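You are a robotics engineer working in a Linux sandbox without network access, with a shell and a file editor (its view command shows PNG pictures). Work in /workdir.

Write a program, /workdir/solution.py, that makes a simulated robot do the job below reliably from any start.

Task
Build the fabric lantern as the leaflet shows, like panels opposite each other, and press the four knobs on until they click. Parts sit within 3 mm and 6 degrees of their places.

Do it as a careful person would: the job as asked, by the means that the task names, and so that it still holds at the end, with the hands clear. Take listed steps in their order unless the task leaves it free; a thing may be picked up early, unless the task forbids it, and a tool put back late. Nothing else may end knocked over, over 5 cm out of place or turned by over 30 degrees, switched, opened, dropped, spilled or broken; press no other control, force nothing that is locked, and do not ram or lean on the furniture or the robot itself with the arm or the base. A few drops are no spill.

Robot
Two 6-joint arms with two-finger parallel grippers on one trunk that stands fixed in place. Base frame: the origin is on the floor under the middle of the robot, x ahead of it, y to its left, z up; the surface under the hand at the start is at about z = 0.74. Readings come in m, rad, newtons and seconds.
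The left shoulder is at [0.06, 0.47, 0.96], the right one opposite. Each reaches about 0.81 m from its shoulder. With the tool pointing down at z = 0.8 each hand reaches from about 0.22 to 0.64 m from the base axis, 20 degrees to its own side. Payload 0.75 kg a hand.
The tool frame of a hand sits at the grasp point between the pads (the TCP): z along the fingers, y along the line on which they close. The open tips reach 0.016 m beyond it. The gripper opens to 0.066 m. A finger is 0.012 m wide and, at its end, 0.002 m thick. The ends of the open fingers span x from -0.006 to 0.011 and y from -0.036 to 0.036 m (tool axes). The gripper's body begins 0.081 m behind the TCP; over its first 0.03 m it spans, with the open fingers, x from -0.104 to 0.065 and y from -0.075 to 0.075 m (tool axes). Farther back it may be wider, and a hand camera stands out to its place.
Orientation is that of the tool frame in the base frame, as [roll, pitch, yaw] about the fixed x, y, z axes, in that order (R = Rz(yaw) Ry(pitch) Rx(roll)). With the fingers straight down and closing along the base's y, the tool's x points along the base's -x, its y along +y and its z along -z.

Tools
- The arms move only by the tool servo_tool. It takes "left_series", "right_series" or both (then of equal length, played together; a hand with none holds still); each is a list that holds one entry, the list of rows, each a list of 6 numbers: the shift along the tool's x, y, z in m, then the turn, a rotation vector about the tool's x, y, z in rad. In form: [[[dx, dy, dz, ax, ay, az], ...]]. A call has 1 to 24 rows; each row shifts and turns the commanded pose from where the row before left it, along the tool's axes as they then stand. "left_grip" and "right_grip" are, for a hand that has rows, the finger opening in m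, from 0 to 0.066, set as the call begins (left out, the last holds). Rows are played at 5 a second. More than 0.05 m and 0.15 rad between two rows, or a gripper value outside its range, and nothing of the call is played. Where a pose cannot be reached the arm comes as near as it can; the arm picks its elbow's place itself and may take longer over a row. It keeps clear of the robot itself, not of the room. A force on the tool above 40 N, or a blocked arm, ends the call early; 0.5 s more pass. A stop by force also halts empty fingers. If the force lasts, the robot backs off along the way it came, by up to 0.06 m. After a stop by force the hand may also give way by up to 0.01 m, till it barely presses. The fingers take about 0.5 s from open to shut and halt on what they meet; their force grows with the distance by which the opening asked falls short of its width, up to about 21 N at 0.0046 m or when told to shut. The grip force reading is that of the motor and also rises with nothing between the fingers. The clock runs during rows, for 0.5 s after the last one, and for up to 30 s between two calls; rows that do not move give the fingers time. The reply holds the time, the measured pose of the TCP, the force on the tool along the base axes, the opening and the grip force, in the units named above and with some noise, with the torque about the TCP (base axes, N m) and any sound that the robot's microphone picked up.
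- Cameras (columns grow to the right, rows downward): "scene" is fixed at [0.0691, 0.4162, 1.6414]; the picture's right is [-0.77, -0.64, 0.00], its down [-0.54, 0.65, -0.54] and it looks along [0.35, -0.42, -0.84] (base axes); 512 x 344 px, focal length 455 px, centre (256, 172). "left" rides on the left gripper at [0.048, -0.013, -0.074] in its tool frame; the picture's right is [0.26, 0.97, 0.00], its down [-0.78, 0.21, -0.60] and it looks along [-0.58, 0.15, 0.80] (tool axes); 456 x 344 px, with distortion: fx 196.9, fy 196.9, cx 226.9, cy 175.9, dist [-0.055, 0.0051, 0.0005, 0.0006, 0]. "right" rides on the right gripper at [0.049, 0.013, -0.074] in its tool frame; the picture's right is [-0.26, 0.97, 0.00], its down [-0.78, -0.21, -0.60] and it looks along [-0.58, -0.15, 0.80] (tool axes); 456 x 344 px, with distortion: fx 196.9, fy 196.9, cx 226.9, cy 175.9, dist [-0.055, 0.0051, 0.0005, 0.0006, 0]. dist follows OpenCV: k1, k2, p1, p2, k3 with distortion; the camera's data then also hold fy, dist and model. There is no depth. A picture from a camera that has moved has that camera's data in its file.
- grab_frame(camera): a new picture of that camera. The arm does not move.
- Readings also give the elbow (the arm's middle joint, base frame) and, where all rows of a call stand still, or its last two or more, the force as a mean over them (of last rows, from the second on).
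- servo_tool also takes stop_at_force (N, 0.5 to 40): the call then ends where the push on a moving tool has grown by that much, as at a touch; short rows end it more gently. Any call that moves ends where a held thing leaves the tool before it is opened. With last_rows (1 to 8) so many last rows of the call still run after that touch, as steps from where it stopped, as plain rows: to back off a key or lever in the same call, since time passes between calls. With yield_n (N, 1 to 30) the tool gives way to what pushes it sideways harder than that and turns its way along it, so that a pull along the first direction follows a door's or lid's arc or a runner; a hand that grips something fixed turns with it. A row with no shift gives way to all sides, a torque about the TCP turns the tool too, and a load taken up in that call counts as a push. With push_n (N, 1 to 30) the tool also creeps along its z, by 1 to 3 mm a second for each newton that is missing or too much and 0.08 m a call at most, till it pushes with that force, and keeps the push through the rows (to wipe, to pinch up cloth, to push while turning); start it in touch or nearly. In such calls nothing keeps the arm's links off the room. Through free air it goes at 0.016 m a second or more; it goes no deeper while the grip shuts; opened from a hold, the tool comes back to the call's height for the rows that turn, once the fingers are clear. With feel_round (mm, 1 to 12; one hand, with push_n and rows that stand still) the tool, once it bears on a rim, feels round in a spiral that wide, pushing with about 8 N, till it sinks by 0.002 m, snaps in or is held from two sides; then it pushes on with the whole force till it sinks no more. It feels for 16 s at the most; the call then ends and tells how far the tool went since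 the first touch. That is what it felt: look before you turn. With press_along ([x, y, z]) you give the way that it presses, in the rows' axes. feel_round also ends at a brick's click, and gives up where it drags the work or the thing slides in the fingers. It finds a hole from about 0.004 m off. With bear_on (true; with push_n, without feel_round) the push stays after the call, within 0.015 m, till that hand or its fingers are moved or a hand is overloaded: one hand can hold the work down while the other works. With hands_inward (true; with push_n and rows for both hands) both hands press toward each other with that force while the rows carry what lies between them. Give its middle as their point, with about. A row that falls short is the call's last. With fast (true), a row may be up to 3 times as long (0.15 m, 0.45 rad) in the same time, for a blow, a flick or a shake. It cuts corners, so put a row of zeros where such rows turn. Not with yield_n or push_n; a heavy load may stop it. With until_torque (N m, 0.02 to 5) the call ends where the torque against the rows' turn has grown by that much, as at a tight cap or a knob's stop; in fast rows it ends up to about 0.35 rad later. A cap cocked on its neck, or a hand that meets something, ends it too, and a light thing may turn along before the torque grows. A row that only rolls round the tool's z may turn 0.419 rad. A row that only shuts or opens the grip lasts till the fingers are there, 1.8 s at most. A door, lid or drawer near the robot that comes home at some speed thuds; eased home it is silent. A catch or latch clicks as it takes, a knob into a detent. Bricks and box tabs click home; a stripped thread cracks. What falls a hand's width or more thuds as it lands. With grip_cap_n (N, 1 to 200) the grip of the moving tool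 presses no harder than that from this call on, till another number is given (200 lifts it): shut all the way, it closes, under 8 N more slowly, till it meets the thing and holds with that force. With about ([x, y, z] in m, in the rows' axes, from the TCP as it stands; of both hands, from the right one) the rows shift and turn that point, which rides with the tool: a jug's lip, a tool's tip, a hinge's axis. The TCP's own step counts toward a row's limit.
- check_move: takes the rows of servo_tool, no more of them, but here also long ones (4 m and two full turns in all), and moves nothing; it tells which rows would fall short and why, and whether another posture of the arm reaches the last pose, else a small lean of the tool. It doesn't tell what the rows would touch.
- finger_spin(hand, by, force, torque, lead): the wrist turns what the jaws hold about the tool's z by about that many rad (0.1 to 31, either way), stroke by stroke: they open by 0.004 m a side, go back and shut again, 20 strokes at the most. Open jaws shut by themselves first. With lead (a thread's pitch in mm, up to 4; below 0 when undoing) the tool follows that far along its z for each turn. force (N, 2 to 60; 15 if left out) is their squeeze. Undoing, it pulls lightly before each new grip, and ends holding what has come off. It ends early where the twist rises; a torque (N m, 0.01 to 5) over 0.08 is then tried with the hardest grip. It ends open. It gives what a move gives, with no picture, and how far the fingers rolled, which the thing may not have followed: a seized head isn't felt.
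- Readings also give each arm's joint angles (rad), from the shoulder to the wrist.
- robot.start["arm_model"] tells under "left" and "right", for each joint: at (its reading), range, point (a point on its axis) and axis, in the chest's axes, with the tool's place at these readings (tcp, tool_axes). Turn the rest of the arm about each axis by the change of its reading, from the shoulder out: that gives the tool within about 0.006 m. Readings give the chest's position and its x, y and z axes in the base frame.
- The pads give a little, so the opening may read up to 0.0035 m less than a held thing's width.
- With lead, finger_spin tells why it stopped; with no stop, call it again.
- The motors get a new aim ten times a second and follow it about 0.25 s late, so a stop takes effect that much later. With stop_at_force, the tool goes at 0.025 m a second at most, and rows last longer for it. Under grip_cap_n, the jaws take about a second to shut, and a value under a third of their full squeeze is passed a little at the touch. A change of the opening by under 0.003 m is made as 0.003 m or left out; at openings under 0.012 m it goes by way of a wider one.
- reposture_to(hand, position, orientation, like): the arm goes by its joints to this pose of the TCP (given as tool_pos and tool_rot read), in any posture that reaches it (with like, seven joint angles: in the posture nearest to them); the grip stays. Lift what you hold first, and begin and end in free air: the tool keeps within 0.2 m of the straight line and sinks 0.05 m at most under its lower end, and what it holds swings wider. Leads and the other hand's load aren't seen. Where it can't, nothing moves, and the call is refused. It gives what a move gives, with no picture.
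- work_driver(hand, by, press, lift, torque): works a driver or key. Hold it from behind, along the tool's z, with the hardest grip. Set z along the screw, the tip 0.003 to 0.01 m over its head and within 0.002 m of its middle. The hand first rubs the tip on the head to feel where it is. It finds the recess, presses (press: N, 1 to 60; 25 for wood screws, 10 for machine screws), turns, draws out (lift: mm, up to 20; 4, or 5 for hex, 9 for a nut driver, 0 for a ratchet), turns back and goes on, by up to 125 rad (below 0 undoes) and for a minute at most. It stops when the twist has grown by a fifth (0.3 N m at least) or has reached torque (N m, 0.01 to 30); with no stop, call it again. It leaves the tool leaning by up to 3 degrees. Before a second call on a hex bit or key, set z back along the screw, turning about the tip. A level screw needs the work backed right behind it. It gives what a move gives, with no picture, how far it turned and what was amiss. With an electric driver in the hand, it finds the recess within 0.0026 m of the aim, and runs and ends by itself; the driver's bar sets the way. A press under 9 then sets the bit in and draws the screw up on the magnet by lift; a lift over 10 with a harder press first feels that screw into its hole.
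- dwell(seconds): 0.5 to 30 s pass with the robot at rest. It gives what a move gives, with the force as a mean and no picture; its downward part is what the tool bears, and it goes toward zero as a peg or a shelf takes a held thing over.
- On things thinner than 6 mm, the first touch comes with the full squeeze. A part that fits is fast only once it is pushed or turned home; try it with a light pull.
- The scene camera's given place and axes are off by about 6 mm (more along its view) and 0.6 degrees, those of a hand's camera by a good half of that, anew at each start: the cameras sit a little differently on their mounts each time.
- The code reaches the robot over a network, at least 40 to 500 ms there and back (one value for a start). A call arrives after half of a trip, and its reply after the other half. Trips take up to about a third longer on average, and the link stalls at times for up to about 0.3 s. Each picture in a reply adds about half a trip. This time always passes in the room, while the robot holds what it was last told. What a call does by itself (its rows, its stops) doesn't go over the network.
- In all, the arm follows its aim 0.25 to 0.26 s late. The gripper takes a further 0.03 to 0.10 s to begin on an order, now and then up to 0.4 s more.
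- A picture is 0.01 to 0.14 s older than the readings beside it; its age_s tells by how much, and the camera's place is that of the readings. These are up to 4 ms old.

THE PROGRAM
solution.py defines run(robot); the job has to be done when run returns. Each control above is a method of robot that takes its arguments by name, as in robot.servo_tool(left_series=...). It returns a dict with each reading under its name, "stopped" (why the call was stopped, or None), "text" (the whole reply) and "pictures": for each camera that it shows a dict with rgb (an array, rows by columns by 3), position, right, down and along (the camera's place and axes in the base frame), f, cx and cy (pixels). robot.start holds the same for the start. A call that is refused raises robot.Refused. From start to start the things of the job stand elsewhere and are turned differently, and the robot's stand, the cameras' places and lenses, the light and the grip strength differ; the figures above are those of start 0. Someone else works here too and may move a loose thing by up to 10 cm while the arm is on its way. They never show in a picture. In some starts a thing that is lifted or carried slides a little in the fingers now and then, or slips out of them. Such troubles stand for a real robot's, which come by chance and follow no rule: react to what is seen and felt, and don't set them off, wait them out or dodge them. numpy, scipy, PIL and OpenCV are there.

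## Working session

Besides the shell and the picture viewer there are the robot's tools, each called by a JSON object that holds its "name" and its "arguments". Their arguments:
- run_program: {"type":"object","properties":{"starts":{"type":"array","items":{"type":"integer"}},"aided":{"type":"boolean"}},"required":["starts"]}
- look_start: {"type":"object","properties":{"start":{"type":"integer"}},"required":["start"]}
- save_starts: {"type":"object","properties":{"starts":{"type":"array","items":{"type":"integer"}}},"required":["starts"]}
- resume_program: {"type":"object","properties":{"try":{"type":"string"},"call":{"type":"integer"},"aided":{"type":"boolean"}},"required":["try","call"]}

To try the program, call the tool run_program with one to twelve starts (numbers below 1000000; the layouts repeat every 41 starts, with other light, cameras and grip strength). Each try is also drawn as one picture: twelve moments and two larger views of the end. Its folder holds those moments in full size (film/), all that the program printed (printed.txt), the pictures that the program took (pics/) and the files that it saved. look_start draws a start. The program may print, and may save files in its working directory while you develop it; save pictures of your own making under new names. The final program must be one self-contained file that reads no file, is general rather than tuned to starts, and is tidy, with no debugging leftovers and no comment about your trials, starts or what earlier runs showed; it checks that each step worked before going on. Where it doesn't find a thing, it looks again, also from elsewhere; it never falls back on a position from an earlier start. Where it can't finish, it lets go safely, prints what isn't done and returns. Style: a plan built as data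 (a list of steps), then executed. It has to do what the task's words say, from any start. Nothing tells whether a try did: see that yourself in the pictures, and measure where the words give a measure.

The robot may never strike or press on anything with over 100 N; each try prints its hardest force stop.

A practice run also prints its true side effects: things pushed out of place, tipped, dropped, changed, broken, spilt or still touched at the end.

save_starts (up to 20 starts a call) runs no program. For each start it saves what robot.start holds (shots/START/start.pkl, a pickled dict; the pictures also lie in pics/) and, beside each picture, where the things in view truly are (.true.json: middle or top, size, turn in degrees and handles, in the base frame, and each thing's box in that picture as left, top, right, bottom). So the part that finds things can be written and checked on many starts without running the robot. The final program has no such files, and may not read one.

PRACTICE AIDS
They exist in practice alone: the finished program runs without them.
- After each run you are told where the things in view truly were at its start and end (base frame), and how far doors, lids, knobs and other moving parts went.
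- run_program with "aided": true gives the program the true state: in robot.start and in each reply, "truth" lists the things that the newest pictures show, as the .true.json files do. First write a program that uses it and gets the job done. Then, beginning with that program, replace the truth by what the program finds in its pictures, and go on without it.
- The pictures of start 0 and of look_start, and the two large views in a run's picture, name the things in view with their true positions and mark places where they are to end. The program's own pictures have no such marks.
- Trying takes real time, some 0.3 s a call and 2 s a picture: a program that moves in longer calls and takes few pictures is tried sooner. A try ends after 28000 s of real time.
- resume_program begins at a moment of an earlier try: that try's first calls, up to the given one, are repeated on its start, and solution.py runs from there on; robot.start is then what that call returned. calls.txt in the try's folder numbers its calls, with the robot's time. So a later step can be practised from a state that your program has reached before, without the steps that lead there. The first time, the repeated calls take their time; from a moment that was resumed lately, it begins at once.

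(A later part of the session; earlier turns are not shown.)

View /workdir/v/a.png

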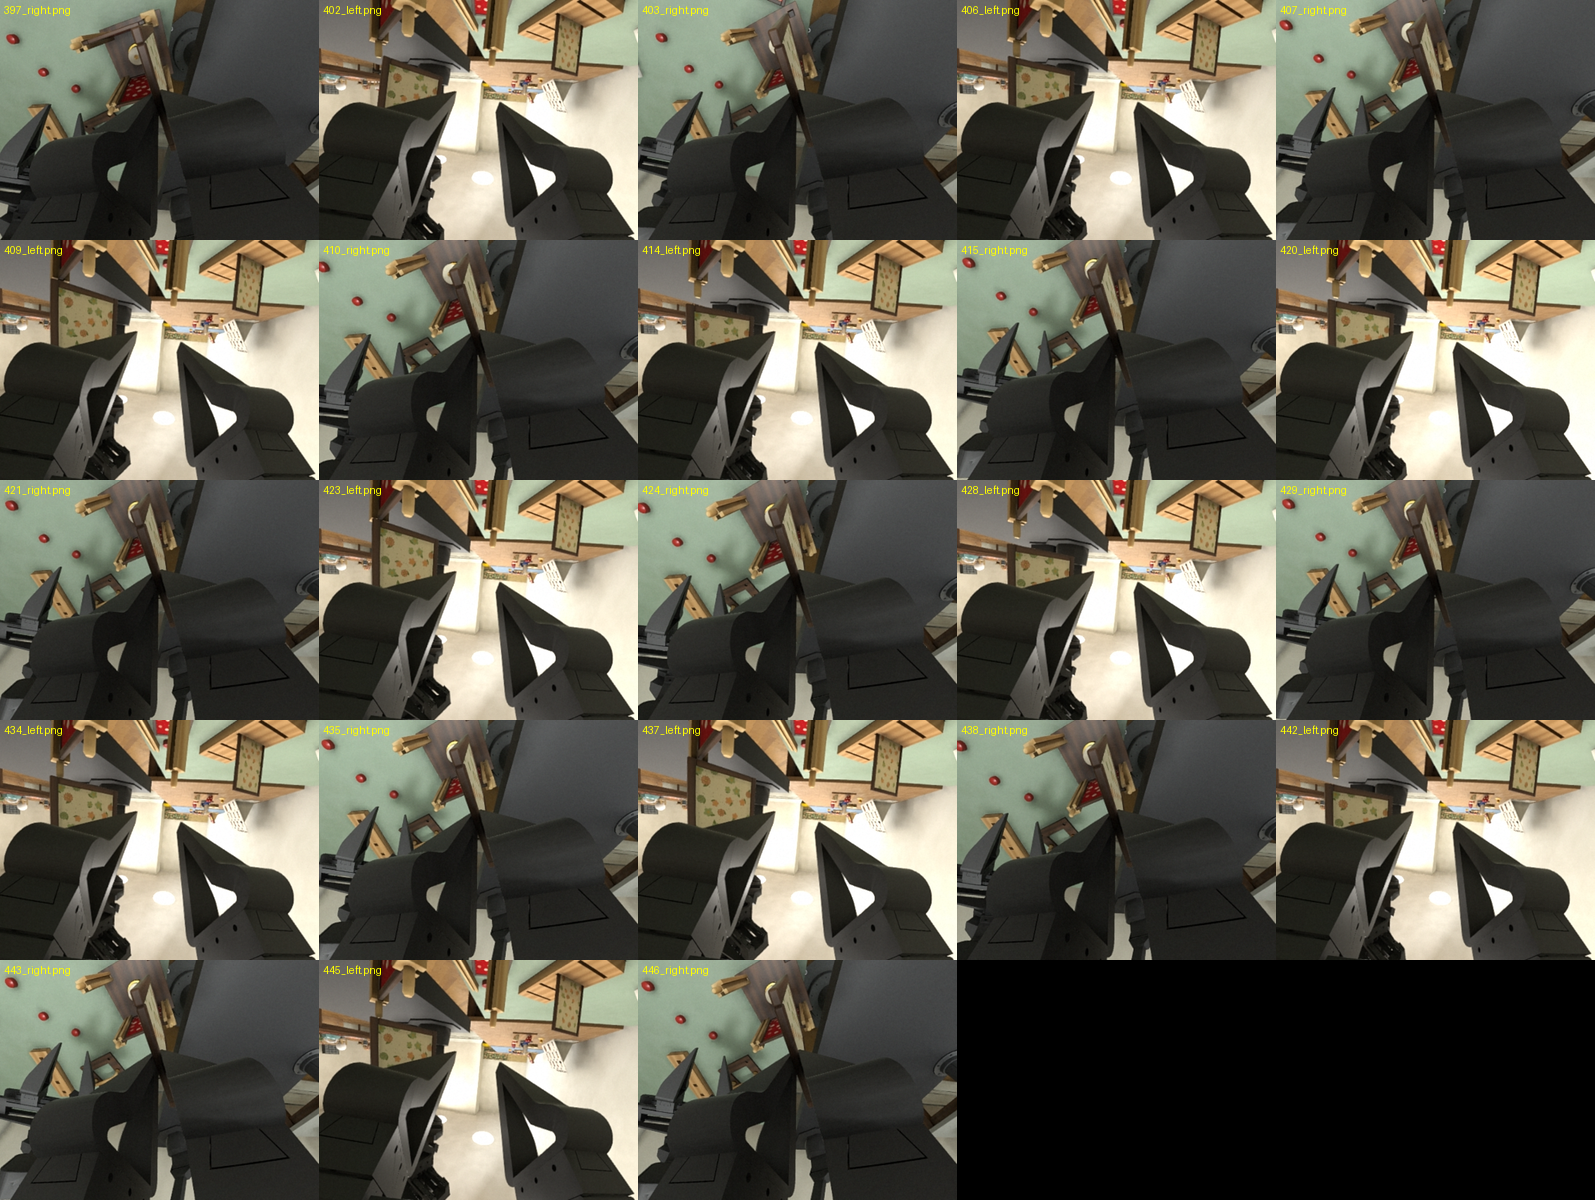

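```bash
cd /workdir; ls; ls runs/055_start293 | head -20; sed -n 335,365p runs/055_start293/calls.txt | cut -c1-260; cat runs/055_start293/printed.txt | tail -40
```

```text
dev
pics
runs
shots
solution.py
src
start0
v
calls.txt
film
film.png
pics
printed.txt
solution.py
335 645.3 s servo_tool
336 645.4 s grab_frame
337 646.0 s grab_frame
338 648.3 s servo_tool
339 650.4 s servo_tool
340 652.4 s servo_tool
341 654.5 s servo_tool
342 654.6 s grab_frame
343 655.2 s grab_frame
344 657.8 s servo_tool
345 659.9 s servo_tool
346 660.0 s grab_frame
347 660.4 s grab_frame
348 662.0 s servo_tool
349 665.3 s servo_tool
350 666.8 s servo_tool
351 666.9 s grab_frame
352 671.0 s servo_tool
353 672.3 s servo_tool
354 673.5 s servo_tool
355 678.0 s servo_tool
356 678.2 s grab_frame
357 678.8 s grab_frame
358 681.7 s servo_tool
359 681.9 s grab_frame
360 682.2 s grab_frame
361 684.9 s servo_tool
362 685.0 s grab_frame
363 685.4 s grab_frame
364 687.0 s servo_tool
365 690.3 s servo_tool
set knob 2 on its pin: the knob does not sit in its place
set knob 2 on its pin: the knob does not sit in its place
set knob 2 on its pin: the knob does not sit in its place
press knob 2 until it clicks: the knob did not click
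press knob 2 until it clicks: the knob did not click
The lantern is built.
```

```bash
cd /workdir; cat src/i_builder.py
```

```text
# ------------------------------------------------------------------------------------------------ skills

KNOB_TRAVEL = 4.5
LOOSE_KINDS = (CUP, CANDLE, KNOB, TOP)


class Seat:
    """The place of a part on the base: in mm from the base's middle, after so many quarter turns."""

    def __init__(self, kind, place, turns=0):
        self.kind, self.local = kind, turn_z(turns * QUARTER) @ pose(np.array(place) * MM)

    def nearest(self, thing):
        """Of the ways in which a thing may sit here, the nearest to how it is turned."""
        return min(turnings(self.kind, self.local), key=lambda T: norm(T - thing.local))


class Builder:
    def __init__(self, robot):
        self.world = World()
        self.arms = [Arm(robot, self.world, name) for name in ("left", "right")]
        self.keep_clear, self.whim = [], 0.0
        for arm in self.arms:
            arm.see(robot.start["pictures"][arm.name])
        for arm in self.arms:
            arm.take_command()

    @property
    def base(self):
        return self.find(BASE)[0]

    # Looking

    def view(self, points, worth, distances):
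        free = [arm for arm in self.arms if not arm.held]
        arm, q = plan_view(self.world, free, points, worth, distances)
        if arm:
            arm.travel(q)
            arm.look()

    def scan(self):
        """Takes the picture that shows most of the table that is not seen lately or covered by something unknown."""
        if self.world.unseen.mean() < 0.04:
            self.world.unseen += 0.3
        unseen = self.world.unseen + 0.5 * RANDOM.random() * self.world.covered
        self.view(CELLS, lambda eye: unseen if eye is None else unseen * sharpness(eye, CELLS), (0.25, 0.42))

    def examine(self, *things):
        """Takes a close picture of the things; of posts and panels, of the sides that are still in doubt."""
        faces = []
        for thing in things:
            thing.close_looks += 1
            if thing.kind in (POST, *PANELS):
                sides = (thing.unread_sides or range(4)) if thing.kind is POST else (1, 3)
                faces += [thing.pose @ turn_z(side * QUARTER) @ pose((0.01, 0, height))
                          for side in sides for height in (0.04, 0.08, 0.12)]
            else:
                faces += [pose(point + [0, 0, MM]) @ turn_y(-QUARTER)
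                          for point in apply(thing.pose, RANDOM.choice(thing.kind.points, 8))]
        points, normals = np.array(faces)[:, :3, 3], np.array(faces)[:, :3, 0]
        nearest = 0.13 if any(thing.posture_unknown and thing.kind is not POST for thing in things) else 0.2

        def worth(eye):
            if eye is None:
                return np.ones(len(points))
            return np.clip(nearest * ((eye - points) * normals).sum(1) / norm(eye - points, axis=1) ** 2, 0, 1) ** 2
        self.view(points, worth, (0.12, 0.3))

    def find(self, kind, count=1):
        """The things of a kind that are not built in, looked for until there are so many."""
        for attempt in range(18):
            things = [thing for thing in self.world.all(kind) if not thing.seat]
            doubtful = [thing for thing in things if thing.doubtful]
            if len(things) - len(doubtful) >= count and (not doubtful or attempt > 8):
                return [thing for thing in things if thing not in doubtful]
            if doubtful and len(things) >= count:
                self.examine(*doubtful)
            else:
                self.scan()
        raise Trouble(f"no {kind.name} was found")

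    def survey(self):
        for _ in range(12):
            if self.world.unseen.mean() > 0.14:
                self.scan()
        for kind, count in {**KIT, POST: 4, RED_PANEL: 2, CREAM_PANEL: 2}.items():
            self.find(kind, count)

    # Handling

    def approach(self, carry):
        """Brings the open fingers around the thing, looking at it on the way."""
        thing, arm, grasp, planned = carry.thing, carry.arm, carry.grasp, carry.thing.pose

        def look():
            arm.look()
            off = twist_of(inv(planned) @ thing.pose)
            if thing not in self.world.things or thing.misses >= 1 or norm(off[:3]) > 0.012 or norm(off[3:]) > 1:
                raise Trouble(f"the {thing.kind.name} is not as it was seen")

        arm.claim(stations(planned @ grasp, LIFT))
        arm.grip((carry.handling.opening or 30) * MM)
        arm.travel(arm.solve(planned @ grasp @ up(-STANDOFF)))
        thing.loosen(*thing.play(0.5, 0.005))
        look()
        if norm((inv(thing.pose @ grasp) @ arm.hand.pose)[:2, 3]) > 3 * MM:
            arm.aim(thing.pose @ grasp @ up(-STANDOFF))
            look()
        if not carry.handling.opening:
            arm.grip(0)
        arm.settle(thing.pose @ grasp, GRIP_POINT, (thing.pose @ grasp)[:3, 2], 1.3 * MM)

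    def seize(self, carry):
        thing, arm, handling = carry.thing, carry.arm, carry.handling
        self.approach(carry)
        arm.grip(0)
        if abs(arm.opening / MM + 1 - handling.width) > 2.5:
            self.let_go(arm, handling)
            thing.loosen(*thing.play(5, 0.05))
            thing.misses = 1
            raise Trouble(f"the fingers missed the {thing.kind.name}")
        self.take_hold(carry)

    @staticmethod
    def take_hold(carry):
        """From now on the thing rides on the hand, centred between the fingers and flat against them."""
        thing, arm, grasp, hold = carry.thing, carry.arm, carry.grasp, carry.hold
        arm.holes = [Goal(0, thing.local, thing.parent)]
        off = twist_of(inv(grasp @ GRIP_POINT) @ inv(thing.pose) @ arm.hand.pose @ GRIP_POINT) * [1, 0, 1, 0.5, 1, 0.5]
        thing.attach(arm.hand, [0.8 * MM, 0.4 * MM, 0.8 * MM, 0.015, 0.02, 0.02],
                     GRIP_POINT @ inv(hold @ GRIP_POINT @ nudge(off)), arm.hand.pose @ GRIP_POINT)
        arm.held, arm.held_opening, thing.seat = thing, arm.opening, None

    def pick(self, carry):
        """Takes a thing up: straight out of a hole, from under the robot's stand, or else along the fingers."""
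        thing, lift = carry.thing, lift_of(carry.thing)
        self.seize(carry)
        start, under = thing.pose, (STAND_FRONT + 12) * MM - apply(thing.pose, thing.kind.points)[:, 0].min()
        if lift:
            shifts = [(0, 0, lift)]
        elif thing.kind is TOP and under > 0:
            shifts = [(0, 0, 0.024), (under, 0, 0.024)]
        else:
            shifts = [LIFT * -DOWN if thing.kind is TOP else -STANDOFF * carry.arm.hand.pose[:3, 2]]
        for shift in shifts:
            self.steer(thing, pose(shift) @ start, touching=True)

    @staticmethod
    def let_go(arm, handling):
        arm.held = None
        arm.grip(handling.opening * MM)
        arm.aim(arm.hand.pose @ up(-STANDOFF))

    @staticmethod
    def steer(thing, T, touching=False):
        thing.holder.aim(T @ inv(thing.local), thing.local, touching)

    def leave_on_table(self, thing, goal):
        arm, place = thing.holder, pose((thing.pose - goal)[:3, 3] * [1, 1, 0]) @ goal
        if thing.fallen:
            thing.tumble(place)
            place = on_table(*thing.middle[:2], bearing(place)) @ POSTURES[thing.kind][0]
        thing.attach(None, spread(0.1, 0.1, 0.001, 0), place)
        thing.loosen(*thing.play(3, 0.04))
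        self.let_go(arm, HANDLING[thing.kind])
        arm.look()

    def look_at_load(self, arm, slide, watcher=None):
        """Looks at a held thing, which may have slid in the fingers by about so many mm."""
        arm.held.loosen(*arm.held.play(slide, 0.012 * slide))
        for viewer in filter(None, (watcher, arm)):
            viewer.look()
        for viewer in (watcher, arm) if watcher else ():
            self.world.track(viewer, viewer.picture, arm.held)

    def berths(self, thing):
        """The free holes or slots in which a post or a panel can stand."""
        rack = POST_RACK if thing.kind is POST else PANEL_RACK
        places = [(host, T) for host in self.world.all(rack) for _, T in RIDERS[rack]]
        places += [(self.base, seat.local) for seat in POST_SEATS if thing.kind is POST]
        taken = [other.pose for other in self.world.all(POST, *PANELS) if other is not thing]
        return [Goal(0, T @ turn_z(k * QUARTER), host) for host, T in places for k in range(0, 4, thing.kind.folds)
                if all(norm((host.pose @ T - other)[:2, 3]) > 0.02 for other in taken)]

    def free_spots(self, thing, room):
        """Spots on the bare table from which the thing is easy to take: the best few and some others."""
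        tall = Room(self.world, [t.body for t in self.world.all(POST, *PANELS) if t is not thing], -np.inf)
        bare = cv2.erode(np.uint8(self.world.is_table).reshape(GRID.shape[:2]), np.ones((3, 1)), borderValue=0)
        spots = []
        for cell in GRID[bare > 0]:
            body = Body(thing.kind, on_table(*cell[:2], heading(thing.pose)))
            spare = room.clearance(body, 0.05)
            if spare > 0.02 and reach_to(cell) < 0.58 and cell[0] > 0.24:
                crowding = 40 * (0.05 - spare) + 30 * (0.1 - tall.clearance(body, 0.1))
                stretch = 10 * max(reach_to(cell) - 0.5, 0) + 2 * (norm((cell - shoulder(-1))[:2]) > 0.58)
                spots.append(Goal(crowding + stretch + 4 * norm(cell - thing.middle), body.pose))
        spots.sort(key=lambda spot: spot.cost)
        return spots[:6] + spots[6::len(spots) // 12 + 1]

    def resting_places(self, thing):
        """Where and how a thing may be put down. One that stays fallen is to come within easy reach."""
        room = Room(self.world, self.world.bodies(thing) + self.keep_clear, -np.inf)
        spots = self.free_spots(thing, room)
        if thing.kind in LOOSE_KINDS:
            goals = [Goal(spot.cost, T) for spot in spots for T in turnings(thing.kind, spot.pose)]
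        else:
            goals = self.berths(thing)
        releases = RELEASES[thing.kind] if thing.fallen else ()
        for spot, yaw, release in itertools.product(spots, np.arange(-3, 3.1, 0.5), releases):
            T = on_table(*spot.pose[:2, 3], yaw) @ release.pose
            sameness = 5 * self.whim * (norm(spot.pose[:3, 3] - thing.middle) < 0.15)
            unhandy = (tilt(T) > 1) * (2 * abs(yaw) + 60 * abs(reach_to(spot.pose[:3, 3]) - 0.42) + sameness)
            if room.clearance(Body(thing.kind, T), 0.02) > 0.015 and T[0, 3] > self.world.table_edge:
                goals.append(Goal(spot.cost + release.cost + unhandy, T))
        return goals

    def set_aside(self, thing, seat=None):
        """Moves a thing out of the way or, given its seat, to where it can be grasped for that seat."""
        goals = self.resting_places(thing)
        while carry := plan_carry(self.world, thing, goals, LIFT, whim=self.whim):
            if seat is None or tilt(thing.pose) > 1 or self.plan_fit(thing, seat, carry.goal.pose):
                self.pick(carry)
                return self.set_down(thing, carry.goal)
            useless = turnings(thing.kind, carry.goal.pose)
            goals = [goal for goal in goals if not any(np.allclose(goal.pose, T) for T in useless)]
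        raise Trouble(f"there is no way to move the {thing.kind.name}")

    def set_down(self, thing, goal):
        if goal.host:
            return self.place(thing, goal.host, goal.local)
        self.carry_over(thing.holder, goal.pose, LIFT)
        self.look_at_load(thing.holder, 2)
        if not self.world.shows_bare(thing.holder, Body(thing.kind, goal.pose)):
            raise Trouble(f"something lies where the {thing.kind.name} was to go")
        self.steer(thing, up(5 * MM) @ goal.pose)
        self.steer(thing, up(-2 * MM) @ goal.pose, touching=True)
        self.leave_on_table(thing, goal.pose)

    def put_back(self, thing):
        """Returns a held thing to a rack or to the table."""
        if thing.kind is BASE:
            return self.leave_on_table(thing, on_table(0, 0, heading(thing.pose)))
        others = Room(self.world, self.world.bodies(thing))
        rise = next(height for height in itertools.count(0.01, 0.01)
                    if others.clearance(Body(thing.kind, up(height) @ thing.pose), 1) > 0.015)
        self.steer(thing, up(rise) @ thing.pose, touching=True)
        goals = [goal._replace(cost=goal.cost + self.hardship(thing, goal.pose)) for goal in self.resting_places(thing)]
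        if not any(goal.cost < np.inf for goal in goals):
            raise Trouble(f"there is no place for the {thing.kind.name}")
        self.set_down(thing, min(goals, key=lambda goal: goal.cost + self.whim * RANDOM.random()))

    def abandon(self, thing):
        """Lowers a held thing until it rests on something, and lets go."""
        others = Room(self.world, self.world.bodies(thing))
        fall = next(depth for depth in itertools.count(0, 2 * MM)
                    if others.clearance(Body(thing.kind, up(-depth) @ thing.pose), 1) < MM)
        self.steer(thing, up(-fall) @ thing.pose, touching=True)
        self.leave_on_table(thing, thing.pose)

    def hardship(self, thing, goal):
        """The strain of bringing a held thing to the goal as it lies in the hand."""
        q = thing.holder.solve(goal @ inv(thing.local))
        if strain(q) == np.inf:
            return np.inf
        spare = thing.holder.spare(Room(self.world, self.world.bodies(thing)), q, 0, HANDLING[thing.kind].opening * MM)
        return strain(q) if min(spare) > -(3 + 2 * self.whim) * MM else np.inf

    def carry_over(self, arm, goal, hover):
        T = goal @ inv(arm.held.local)
        arm.claim(stations(T, hover))
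        arm.travel(arm.solve(up(hover) @ T))

    # The steps

    def bring_base(self):
        """Slides the base to where both arms reach all of the lantern."""
        for _ in range(12):
            self.survey()
            base, sites = self.base, building_sites(self.world.table_edge)
            offs = [inv(site) @ base.pose for site in sites]
            reached = next((rank for rank, off in enumerate(offs) if norm(off[:2, 3]) < 0.014 + 0.004 * self.whim
                            and abs(np.sin(2 * heading(off))) < 0.24), None)
            carry = reached not in (0, 1) and plan_slide(self.world, base, sites[:reached], reached is None, self.whim)
            if carry:
                self.slide_base(carry, sites[0])
            elif reached is None:
                raise Trouble("there is no way to slide the base")
            else:
                base.rename_sides(turn_z(-QUARTER * round(heading(offs[reached]) / QUARTER)))
                self.keep_clear = [Body(WORK_SPACE, base.pose)]
                return
        raise Trouble("the base did not come to its place")

    def slide_base(self, carry, site):
        """Slides the base to the carry's goal, or first moves one thing that it would hit or hem in."""
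        base, arm, goal = carry.thing, carry.arm, carry.goal.pose
        lane = [between(base.pose, goal, share) for share in np.linspace(0, 1, 6)]
        self.keep_clear = [Body(WORK_SPACE, site), *(Body(BASE, T) for T in lane)]

        def within(margin):
            return [thing for thing in self.world.all(*LOOSE_KINDS) if blocks(thing.body, base, goal, margin)]

        if in_way := within(LANE_MARGIN) or [thing for thing in within(0.05)
                                             if self.whim < 3 and hems_in(self.world, Body(BASE, goal), thing)]:
            self.set_aside(max(in_way, key=lambda thing: thing.middle[2] + self.whim * RANDOM.random()))
            return
        if near := within(0.11):
            self.examine(*near)
        if not any(thing.misses >= 1 for thing in near):
            arm.claim([T @ carry.grasp for T in lane])
            self.seize(carry)
            if not within(5 * MM):
                self.steer(base, up(-2.5 * MM) @ goal, touching=True)
                self.steer(base, pose((*(goal - base.pose)[:2, 3].clip(-0.012, 0.012), -MM)) @ goal, touching=True)
            self.put_back(base)

    def clear_work_space(self):
        """Moves away what would be in the way, or hard to grasp once the lantern stands."""
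        for thing in self.find(KNOB, 4) + self.find(TOP):
            distance = gap(thing.body, self.base.body, 0.2)
            if (distance < (0.055 if thing.kind is KNOB else 0.015)
                    or distance < 0.15 and grasp_cost(self.world, thing) > 20
                    or hems_in(self.world, Body(LANTERN, self.base.pose), thing)):
                self.set_aside(thing)

    def part_in(self, seat):
        return next((thing for thing in self.world.things if thing.seat is seat), None)

    def plan_fit(self, thing, seat, start=None):
        goals = [Goal(0, T, self.base) for T in turnings(seat.kind, seat.local)]
        return plan_carry(self.world, thing, goals, HANDLING[seat.kind].hover * MM, whim=self.whim, start=start)

    def choose(self, seat):
        """The part for a seat and its carry. What has fallen or sits badly comes first.

        A post is chosen so that the others fit the remaining corners.
        """
        seats = [seat]
        if seat.kind is POST:
            seats += [other for other in POST_SEATS if other is not seat and not self.part_in(other)]
        things = self.find(seat.kind, len(seats))
        things = [thing for thing in things if thing.parent is self.base or (thing.fallen and self.whim < 3)] or things
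        carries = [[self.plan_fit(thing, each) for thing in things] for each in seats[:len(things)]]
        chosen = linear_sum_assignment([[carry.cost if carry else 1000 for carry in row] for row in carries])[1][0]
        return things[chosen], carries[0][chosen]

    def bring(self, seat):
        """Brings a part to its seat, by way of a second grasp if need be."""
        for _ in range(5):
            thing, carry = self.choose(seat)
            if carry:
                self.pick(carry)
                self.place(thing, self.base, carry.goal.local)
                return thing
            self.set_aside(thing, seat)
        raise Trouble(f"there is no way to bring the {seat.kind.name} to its seat")

    def fit(self, seat):
        """Fills the seat, unless an attempt that was broken off has done so."""
        there = [thing for thing in self.find(seat.kind)
                 if thing.parent is self.base and norm((thing.local - seat.local)[:3, 3]) < 0.01
                 and self.sits(thing, seat.nearest(thing), self.world.looks)]
        thing = there[0] if there else self.bring(seat)
        play = spread(0.3, 0.15 + (seat.kind is KNOB), 0.003, 0.025 * (seat.kind is POST) + 0.004)
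        thing.attach(self.base, play, seat.nearest(thing))
        thing.seat = seat

    def press(self, seat):
        """Presses a knob home with the shut fingertips, ever harder until it clicks."""
        knob, base = self.part_in(seat), self.base
        carry = plan_carry(self.world, knob, [Goal(0, knob.pose)], LIFT, whim=self.whim, handling=PRESSING)
        if carry is None:
            raise Trouble("there is no way to press the knob")
        arm, clicks = carry.arm, carry.arm.clicks
        self.approach(carry._replace(grasp=up(4 * MM) @ carry.grasp))
        on_knob = knob.pose @ carry.grasp
        arm.aim(up(-MM) @ on_knob, touching=True)
        for force in range(10, 31, 4):
            arm.push(up((arm.hand.pose - on_knob)[2, 3]) @ on_knob, force)
            if arm.clicks > clicks:
                break
        arm.aim(up(LIFT) @ on_knob, touching=True)
        arm.grip(HANDLING[KNOB].opening * MM)
        knob.attach(base, spread(0.4, 3, 0.003, 0), up(-KNOB_TRAVEL * MM) @ seat.local)
        if arm.clicks == clicks:
            self.examine(knob)
            if knob.seen < self.world.looks or (seat.local - knob.local)[2, 3] < 0.7 * KNOB_TRAVEL * MM:
                raise Trouble("the knob did not click")

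    def place(self, thing, host, local):
        """Sets the held thing into the host at the pose local, lets go and checks that it stays there."""
        arm, handling = thing.holder, HANDLING[thing.kind]
        if host.kind is PANEL_RACK:
            handling = handling._replace(entry=18, hover=32)
        arm.holes.append(Goal(0, local, host))
        thing.doubt_grooves()
        self.carry_over(arm, host.pose @ local, handling.hover * MM)
        watcher = self.insert(thing, host, local, handling)
        thing.attach(host, spread(1, 1.5, 0.015, 0.02 * (thing.kind.folds > 0)), local)
        self.let_go(arm, handling)
        host.loosen(*host.play(0.5, 0.005))
        looks = self.world.looks
        for viewer in filter(None, (watcher, arm)):
            viewer.look()
        if not self.sits(thing, local, looks):
            raise Trouble(f"the {thing.kind.name} does not sit in its place")

    def sits(self, thing, local, since):
        """Whether the pictures after the given one show the thing, grooves and all, at the pose local on its host."""
        for _ in range(4):
            off = twist_of(inv(local) @ thing.local)
            in_place = norm(off[:3]) < 2.5 * MM and norm(off[3:5]) < 0.08 and abs(off[5]) < 0.3
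            if in_place and thing.seen > since and thing.identified:
                return True
            self.examine(thing)
        return False

    def post_watcher(self, arm, goal, handling, elsewhere):
        """Brings the other hand's camera to where it sees the held thing enter from the side."""
        thing, entry = arm.held, up((handling.entry + 3) * MM) @ goal
        foot = thing.kind.points[thing.kind.points[:, 2] < thing.kind.points[:, 2].min() + 0.012]
        points = apply(entry, RANDOM.choice(foot, 40))
        bodies = arm.bodies_at(stations(goal @ inv(thing.local), handling.hover * MM)[:3])

        def worth(eye):
            if eye is None:
                return np.ones(len(points))
            novelty = min(0.3 + 10 * norm(eye - arm.other.camera.pose[:3, 3]), 1) if elsewhere else 1
            from_side = np.minimum(norm(unit(eye - points)[:, :2], axis=1), 0.9)
            return novelty * from_side / norm(eye - points, axis=1).clip(0.14)
        watcher, q = plan_view(self.world, [arm.other], points, worth, (0.15, 0.42), [*bodies, Body(thing.kind, entry)])
        if watcher and q is not watcher.q:
            watcher.travel(q)
        return watcher

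    def insert(self, thing, host, local, handling):
        """Lowers the held thing into the host, in light tries until it enters. Returns the arm that watched.

        A touch from below pushes the hand outward, so the aim is a little toward the shoulder.
        """
        arm, misses = thing.holder, []

        def hand_at(height, spot=(0, 0)):
            return host.pose @ local @ pose(np.append(spot, height) * MM) @ inv(thing.local)

        def off():
            return (inv(host.pose @ local) @ thing.pose)[:3, 3] / MM

        def look(slide):
            host.loosen(*host.play(0.2 + 0.2 * slide, 0.002))
            self.look_at_load(arm, slide, watcher)

        def hovers(height):
            arm.settle(hand_at(height, spot), thing.local, DOWN, 0.7 * MM)
            look(0.1)
            return norm(off()[:2] - spot) < 1

        def goes_home():
            if not arm.probe((off()[2] - handling.entry) * MM) or thing.kind in PANELS and arm.load_has_turned():
                return False
            if thing.kind is not KNOB:
                arm.aim(hand_at(-1.5, spot), thing.local, touching=True)
                for force in (4, 8):
                    if off()[2] > 0.5:
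                        arm.push(hand_at(off()[2], spot), force)
            return off()[2] < 5

        for attempt in range(18):
            if attempt % 6 == 0:
                watcher = self.post_watcher(arm, host.pose @ local, handling, attempt > 0)
                look(2)
            if self.hardship(thing, host.pose @ local) == np.inf:
                raise Trouble(f"the {thing.kind.name} has slid too far in the fingers")
            inward = unit(apply(inv(host.pose @ local), shoulder(arm.side))[:2])
            spot = next_spot(0.6 * inward, misses)
            if all(map(hovers, sorted({handling.hover - 11, handling.entry + 3}, reverse=True))):
                spot = off()[:2]
                misses.append(spot)
                if goes_home():
                    return watcher
                arm.aim(hand_at(handling.hover - 4), thing.local, touching=True)
                look(1.5)
        thing.fallen = thing.kind in (KNOB, CUP)
        raise Trouble(f"the {thing.kind.name} did not enter")

    def inspect(self):
        """Makes sure that the top frame and the knobs, which rest on all the rest, still show in their seats."""
        since = self.world.looks
        for _ in range(5):
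            unseen = [thing for thing in self.world.all(TOP, KNOB) if thing.seen <= since]
            if not unseen:
                return
            self.examine(*unseen)
        raise Trouble("not all parts show in their seats")

    def recover(self):
        """Frees the hands after a step has failed."""
        for arm in self.arms:
            for remedy in (self.put_back, self.put_back, self.put_back, self.abandon):
                if arm.held:
                    with contextlib.suppress(Trouble):
                        remedy(arm.held)
            if arm.held:
                raise Trouble(f"the {arm.held.kind.name} cannot be put down")

    def withdraw(self):
        for arm in self.arms:
            arm.park()
```

```bash
cd /workdir; cat src/g_arm.py src/j_plan.py
```

```text
# -------------------------------------------------------------------------------------------------- arms

WANDER = spread(0.35, 0.35, 0.0015, 0.0015)
LEVERS = np.array([0.6, 0.6, 0.45, 0.3, 0.3, 0.11])
STIFFNESS = np.array([45, 250, 227, 45, 120, 18])
# By how much a command leads a falling and a rising joint, and how that grows with the joint's load.
LEAD = 1e-3 * np.array([[-5, 0, 0, -2.6, -2, -4.3], [5, 0, 0, 2, 0.4, 6.3]])
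LEAD_BY_LOAD = 1e-3 * np.array([[0, -4.4, -5.3, -18, -13, 0], [0, -1.1, -1.15, -18, -13, 0]])
LEAST_STROKE = 1e-3 * np.array([5, 5, 7, 3, 3, 8])
MARGIN = 0.015
ROW_GRAIN = np.repeat([0.1 * MM, np.radians(0.01)], 3)
STILL = [0.0] * 6
# In mm outward, sideways and up; most of the sideways swing is lost in the shoulder's friction.
STIRRING = [(-1.5, -6, -4), (1.5, -6, -4), (1.5, 6, -4), (-2, 6, -4), (-2, -6, -4), (0, 0, -4)]


class Linkage(Frame):
    """An arm's joints. Its state: the offsets of the joints and of the mount, flex under load, link lengths."""

    def __init__(self, world, side):
        offsets, flex = np.repeat([0.02, 0.045], 3), [0, 0.0015, 0.003, 0.02, 0.02, 0]
        deviation = [*offsets, *spread(5, 5, 0.008, 0), *flex, 1.5 * MM, 1.5 * MM]
        super().__init__(world, None, np.eye(4), deviation)
        self.side, self.q, self.errors, self.slopes = side, np.zeros(6), np.zeros(len(deviation)), None

    def mount(self, errors):
        return pose(shoulder(self.side)) @ nudge(errors[6:12]) @ pose(-shoulder(self.side))

    def offsets(self, q, errors):
        return errors[:6] + errors[12:18] * gravity_load(q)

    def frames(self, q, errors):
        return self.mount(errors) @ arm_frames(self.side, q + self.offsets(q, errors), errors[18:])

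    def solve(self, T):
        q = inverse(self.side, inv(self.mount(self.errors)) @ T, self.errors[18:])
        return q - self.offsets(q - self.errors[:6], self.errors)

    def move(self, q):
        self.q, self.slopes = q, None
        self.correct(0)

    def correct(self, change):
        self.errors += change
        self.local = self.frames(self.q, self.errors)[1]

    def own_motion(self):
        if self.slopes is None:
            self.slopes = derivative(lambda errors: self.frames(self.q, errors)[1], self.errors)
        return self.slopes


class Arm:
    """One arm. Joint angles q are as the motors read them; poses are where the hand truly is."""

    def __init__(self, robot, world, name):
        self.robot, self.world, self.name, self.side = robot, world, name, 1 if name == "left" else -1
        self.links = Linkage(world, self.side)
        self.flange = Frame(world, self.links, np.eye(4), spread(1, 1.5, 0.004, 0))
        self.hand = Frame(world, self.flange, np.eye(4), WANDER)
        self.read(robot.start)
        self.mount = inv(self.reading) @ camera_reading(robot.start["pictures"][name])
        self.camera = Frame(world, self.hand, self.mount, spread(3, 4, 0.005, 0.005))
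        self.table_colour = colour_of_table(robot.start["pictures"][name])
        self.picture, self.finger_looks, self.offset_sums = None, 0, 0.2 * np.eye(6, 7)
        self.command, self.way, self.extra_lead = None, np.zeros(6), np.zeros((2, 6))
        self.held, self.held_opening, self.holes, self.clicks = None, 0, [], 0
        self.parking = inverse(self.side, pose((0.29, 0.45 * self.side, 1.08)) @ TOOL_DOWN)
        world.arms.append(self)

    @property
    def other(self):
        return next(arm for arm in self.world.arms if arm is not self)

    @property
    def q(self):
        return self.links.q

    def solve(self, T):
        return self.links.solve(T @ inv(self.flange.local @ self.hand.local))

    def bodies(self, q=None, opening=None):
        """Fingers, gripper and forearm."""
        fore, tool = self.links.frames(self.q if q is None else q, self.links.errors)
        hand = tool @ self.flange.local @ self.hand.local
        fingers = finger_hull(round((self.opening if opening is None else opening) / MM))
        return [Body(fingers, hand), Body(GRIPPER_BODY, hand), Body(FOREARM_SHAPE, fore)]

    def bodies_at(self, poses):
        return [body for T in poses for body in self.bodies(self.solve(T))]

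    # Sensing

    def read(self, reply):
        """Merges the readings of the joints with those of the tool."""
        turn = Rotation.from_euler("xyz", reply[self.name + "_tool_rot"]).as_rotvec()
        q = np.delete(reply[self.name + "_joint angles"], 2)
        weights = np.repeat([3.5, 0.35], 3)
        J = weights[:, None] * derivative(functools.partial(forward, self.side), q)
        miss = weights * twist_of(inv(forward(self.side, q)) @ pose(reply[self.name + "_tool_pos"], turn))
        self.arrive(q + np.linalg.solve(J.T @ J + np.eye(6), J.T @ miss))
        self.reading, self.opening = forward(self.side, self.q), reply[self.name + "_opening"]

    def arrive(self, q):
        """Takes over joint angles. What the arm's model does not explain is forgotten as the arm moves on."""
        keep = 0.97 * np.exp(-norm(q - self.q) / 0.5)
        self.links.move(q)
        self.hand.local = nudge(keep * twist_of(self.hand.local))
        self.world.fade(self.hand, keep)
        self.hand.loosen(WANDER * np.sqrt(1 - keep**2), self.hand.pose @ up(-0.1))

    def see(self, data):
        """The camera's place is the finest reading of the arm, once its steady offset from the others is fitted."""
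        T = camera_reading(data) @ inv(self.mount)
        A = np.hstack([np.eye(3), T[:3, :3]])
        self.offset_sums += A.T @ np.column_stack([A, (T - self.reading)[:3, 3].clip(-3 * MM, 3 * MM)])
        offset = A @ np.linalg.solve(self.offset_sums[:, :6], self.offset_sums[:, 6])
        self.arrive(inverse(self.side, pose(-offset) @ T))
        self.picture = Picture(data, self.table_colour)
        self.world.observe(self, self.picture)

    def photograph(self):
        return self.call("grab_frame", camera=self.name)["pictures"][self.name]

    def look(self):
        self.see(self.photograph())

    def load_has_turned(self):
        """Looks at the load alone, since an arm that bears on something is bent."""
        thing, before, was_seen = self.held, self.held.local, self.held.seen == self.world.looks
        self.world.looks += 1
        thing.loosen(*thing.play(1.5, 0.02))
        self.world.track(self, Picture(self.photograph(), self.table_colour), thing)
        return (was_seen and thing.seen < self.world.looks) or tilt(inv(before) @ thing.local) > 0.045

    # Moving

    def lead(self, q, way):
        """How far the command must lead the joints to move them the given way: +1, -1, or 0 to stay."""
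        falling, rising = LEAD + LEAD_BY_LOAD * gravity_load(q) + self.extra_lead
        return falling + (rising - falling) * (way + 1) / 2

    def rows_to(self, command, pace=1.0):
        """The rows that take the command to the given one along a straight line of the joints."""
        for parts in itertools.count(1):
            T, rows = forward(self.side, self.command), np.zeros((parts, 6))
            for row, q in zip(rows, np.linspace(self.command, command, parts + 1)[1:]):
                row[:] = (twist_of(inv(T) @ forward(self.side, q)) / ROW_GRAIN).round() * ROW_GRAIN
                T = T @ nudge(row)
            if max(norm(rows[:, :3], axis=1).max() / 0.048, norm(rows[:, 3:], axis=1).max() / 0.145) < pace:
                self.command = inverse(self.side, T)
                return rows.tolist()

    def call(self, control, **arguments):
        try:
            return getattr(self.robot, control)(**arguments)
        except self.robot.Refused as refusal:
            raise Trouble(f"{control} was refused: {refusal}") from refusal

    def send(self, rows, **options):
        for first in range(0, len(rows), 24):
            reply = self.call("servo_tool", **{self.name + "_series": [rows[first:first + 24]]}, **options)
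            for arm in self.world.arms:
                arm.read(reply)
            self.clicks += "snap" in reply["text"] or "click" in reply["text"]
            cut_short = reply["stopped"] or "out of reach" in reply["text"]
            if cut_short:
                self.take_command()
            if self.held and self.opening < self.held_opening / 2:
                self.drop()
            if cut_short and np.any(rows):
                raise Trouble(f"the {self.name} arm was stopped: {reply['stopped'] or 'out of reach'}")

    def drop(self):
        """A thing that slips out right above the hole that it comes from or goes to is first looked for there."""
        thing, self.held = self.held, None
        hole = next((hole for hole in self.holes if hole.host and norm((hole.pose - thing.pose)[:2, 3]) < 0.01), None)
        if hole:
            thing.attach(hole.host, spread(1, 3, 0.02, 0.02 * (thing.kind.folds > 0)), hole.local)
            thing.sightings = 1
        else:
            self.world.forget(thing)
        raise Trouble(f"the {thing.kind.name} slipped out of the fingers")

    def take_command(self):
        """Sets the commanded pose outright, since rows only shift it."""
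        self.command = self.q + self.lead(self.q, 0)
        T = forward(self.side, self.command)
        self.read(self.call("reposture_to", hand=self.name, position=T[:3, 3].tolist(),
                            orientation=Rotation.from_matrix(T[:3, :3]).as_euler("xyz").tolist(),
                            like=np.insert(self.command, 2, 0).tolist()))

    def drive(self, corners, pace, learning):
        """Moves the joints through the corners, taking up their friction first wherever they turn round.

        The share `learning` of what they miss the goal by is added to their leads.
        """
        rows, start = [], self.q
        for goal in corners:
            before, self.way = self.way, np.where(abs(goal - start) > 0.002, np.sign(goal - start), self.way)
            if np.any(self.way != before) or (rows and pace > 0.5):
                rows += self.rows_to(start + self.lead(start, self.way))
            rows += self.rows_to(goal + self.lead(goal, self.way), pace)
            start = goal
        self.send(rows + [STILL])
        self.extra_lead += learning * (start - self.q).clip(-0.012, 0.012) * [self.way < 0, self.way > 0]

    def line_to(self, T, point):
        """The corners that take the hand to T and a point that rides on it along a straight line."""
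        start, goal = self.hand.pose @ point, T @ point
        parts = 1 + int(norm(goal[:3, 3] - start[:3, 3]) / 0.022)
        corners = [self.solve(between(start, goal, (k + 1) / parts) @ inv(point)) for k in range(parts)]
        if np.any(abs(np.diff([self.q, *corners], axis=0)) > 0.7):
            raise Trouble("the way leads out of the arm's reach")
        return corners

    def aim(self, T, point=GRIP_POINT, touching=False):
        corners = self.line_to(T, point)
        self.drive(corners, 0.08 if touching and len(corners) == 1 else 0.25, 0 if touching else 0.25)

    def settle(self, T, point, along, tolerance):
        """Comes to T by a short stroke along a direction, repeated until the point ends near enough to its line."""
        goal = self.solve(T)
        stroke = goal - self.solve(pose(-0.01 * along) @ T)
        stroke = np.copysign(np.maximum(abs(stroke), LEAST_STROKE), stroke)
        for learning in (0.4, 0.3, 0.3, 0.2):
            run_up = self.line_to(pose(-0.01 * along) @ T, point)[:-1]
            self.drive([*run_up, *(goal - share * stroke for share in (1, 0.6, 0.3, 0))], 0.25, learning)
            miss = ((self.hand.pose - T) @ point)[:3, 3]
            if norm(np.cross(miss, along)) < tolerance and abs(miss @ along) < 2 * MM:
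                return

    def probe(self, drop):
        """Lowers the load onto a hole that far below it and, if it is blocked, stirs. Tells whether it went in.

        A blocked hand still reads as sinking by a third of the way, since the arm bends.
        """
        on_rim, outward = up(-drop) @ self.hand.pose, turn_z(-self.side * self.q[0])

        def depth_after(offsets, pace):
            self.drive([self.solve(pose(shift) @ on_rim) for shift in apply(outward, offsets) * MM], pace, 0)
            return ((on_rim - self.hand.pose) @ self.held.local)[2, 3] / MM
        sinks = depth_after([(0, 0, -4)], 0.25) > 2.5 or depth_after(STIRRING, 0.5) > 2.2
        return sinks and depth_after([(0, 0, -9)], 0.1) > 5.4

    def push(self, T, force):
        """Presses down with the force; the hand is to stay at T."""
        q = self.solve(T)
        torque = -force * self.reading[2, :3] @ derivative(lambda q: forward(self.side, q) @ GRIP_POINT, q)[:3]
        self.way = np.clip(torque / STIFFNESS / 0.01, -1, 1)
        self.send(self.rows_to(q + self.lead(q, self.way) + torque / STIFFNESS, 0.15) + [STILL])

    def grip(self, opening):
        self.send([STILL], **{self.name + "_grip": float(opening)})

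    # Finding a way

    def spare(self, room, q, enough, opening=None):
        """The room left around fingers, gripper, forearm and load, beyond what their shapes may be off."""
        bodies = self.bodies(q, opening)
        if self.held and opening is None:
            bodies.append(Body(self.held.kind, bodies[0].pose @ self.held.local))
        return [room.clearance(body, enough + off) - off for body, off in zip(bodies, np.array([2, 7, 10, 2]) * MM)]

    def room(self):
        """Where things are still to be found, the arm stays above their height."""
        missing = [0.19 if kind in RIDERS else 0.06 for kind in (POST_RACK, PANEL_RACK, TOP, CANDLE)
                   if not self.world.all(kind)]
        return Room(self.world, self.world.bodies(self.hand) + self.other.bodies(), TABLE + max(missing, default=0))

    def posture_above(self, q):
        """A random posture near q, with the hand either drawn up and back or swung up by the shoulder."""
        if RANDOM.random() < 0.3:
            shift = RANDOM.normal([0, 0, 0.05], 0.025)
            return inverse(self.side, pose(shift) @ forward(self.side, q) @ up(RANDOM.uniform(-0.06, 0)))
        return q + RANDOM.uniform(0.1, 1) * RANDOM.normal([0, -0.5, 0.15, 0, 0, 0], [0.2, 0.2, 0.3, 0.1, 0.25, 0.2])

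    def route(self, goal, margin):
        """The corners of a way to the goal that keeps the margin, except near a tight end; or None."""
        room, ends = self.room(), np.array([self.q, goal])
        at_ends = np.array([self.spare(room, q, 2 * margin) for q in ends]) - 2 * MM

        @functools.lru_cache(maxsize=None)
        def is_free(a, b):
            gone, length = 0, abs(nodes[b] - nodes[a]) @ LEVERS
            while gone < length:
                q = nodes[a] + (nodes[b] - nodes[a]) * gone / length
                needed = (at_ends.T + 5 * margin * abs(ends - q) @ LEVERS).min(1, initial=margin)
                spare = (self.spare(room, q, 0.05) - needed).min()
                if spare < 0:
                    return False
                gone += spare + 0.8 * margin
            return True

        nodes = list(ends)
        for count in (0, 40, 80, 120):
            for end in RANDOM.choice(ends, count):
                q = self.posture_above(end)
                if within_limits(q) and min(self.spare(room, q, 2 * margin)) > margin:
                    nodes.append(q)
            lengths = cdist(nodes * LEVERS, nodes * LEVERS) + 0.1
            while (after := dijkstra(lengths, indices=1, return_predecessors=True)[1])[0] >= 0:
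                path = [0]
                while path[-1] != 1:
                    path.append(after[path[-1]])
                blocked = next((edge for edge in zip(path, path[1:]) if not is_free(*sorted(edge))), None)
                if blocked is None:
                    return [nodes[number] for number in path[1:]]
                lengths[blocked] = lengths[blocked[::-1]] = np.inf
        return None

    def travel(self, goal):
        corners = self.route(goal, MARGIN)
        if corners is None and not self.other.held and goal is not self.parking:
            self.other.park()
        corners = corners or self.route(goal, 0.7 * MARGIN) or self.route(goal, 0.25 * MARGIN)
        if corners is None:
            raise Trouble(f"the {self.name} arm has no free way")
        self.drive(corners, 0.8 if self.held else 1.0, 0.2)
        if np.sort(abs(self.q - goal))[-2] > 0.04:
            self.take_command()
            self.drive([goal], 0.25, 0)

    def park(self):
        if abs(self.q - self.parking).max() > 0.05:
            self.travel(self.parking)

    def claim(self, poses):
        """Sends the other arm away if it would be near when this hand comes to the poses."""
        if any(gap(own, body, 0.06) < 0.06 for own in self.bodies_at(poses) for body in self.other.bodies()):
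            self.other.park()


# -------------------------------------------------------------------------------------------------- plan

Step = namedtuple("Step", "text action arguments needed", defaults=[(), True])
POST_TOP = BASE_TOP + POST_LENGTH
POST_SEATS = [Seat(POST, (-SOCKET, -SOCKET, BASE_TOP), turns) for turns in (1, 2, 0, 3)]
KNOB_SEATS = [Seat(KNOB, (-SOCKET, -SOCKET, POST_TOP + PLATE + KNOB_TRAVEL), turns) for turns in (2, 1, 3, 0)]
PLAN = [
    Step("find all parts", Builder.survey),
    Step("lay the base between the arms", Builder.bring_base),
    Step("set the cup into the base", Builder.fit, [Seat(CUP, (0, 0, 18))]),
    Step("set the candle into the cup", Builder.fit, [Seat(CANDLE, (0, 0, 21))]),
    Step("clear the space around the base", Builder.clear_work_space, needed=False),
    *(Step(f"stand post {number} in its socket", Builder.fit, [seat]) for number, seat in enumerate(POST_SEATS, 1)),
    *(Step(f"slide {kind.name} {number} into the grooves", Builder.fit, [Seat(kind, (0, -SOCKET, BASE_TOP), side)])
      for kind, sides in ((RED_PANEL, (1, 3)), (CREAM_PANEL, (0, 2))) for number, side in enumerate(sides, 1)),
    Step("lay the top frame on the pins", Builder.fit, [Seat(TOP, (0, 0, POST_TOP), 1)]),
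    *(Step(text.format(number), action, [seat]) for number, seat in enumerate(KNOB_SEATS, 1)
      for text, action in (("set knob {} on its pin", Builder.fit), ("press knob {} until it clicks", Builder.press))),
    Step("check the finished lantern", Builder.inspect),
    Step("take the hands away", Builder.withdraw),
]
ATTEMPTS = 8


def carry_out(builder, step):
    """Tries a step until it works, and tells whether it did."""
    for attempt in range(ATTEMPTS):
        builder.whim = min(attempt, 3)
        try:
            builder.recover()
            step.action(builder, *step.arguments)
            return True
        except Trouble as trouble:
            print(f"{step.text}: {trouble}")
    return False


def run(robot):
    builder = Builder(robot)
    for number, step in enumerate(PLAN):
        if not carry_out(builder, step) and step.needed:
            carry_out(builder, PLAN[-1])
            print("Not done: " + "; ".join(left.text for left in PLAN[number:-1]))
            return
    print("The lantern is built.")
```

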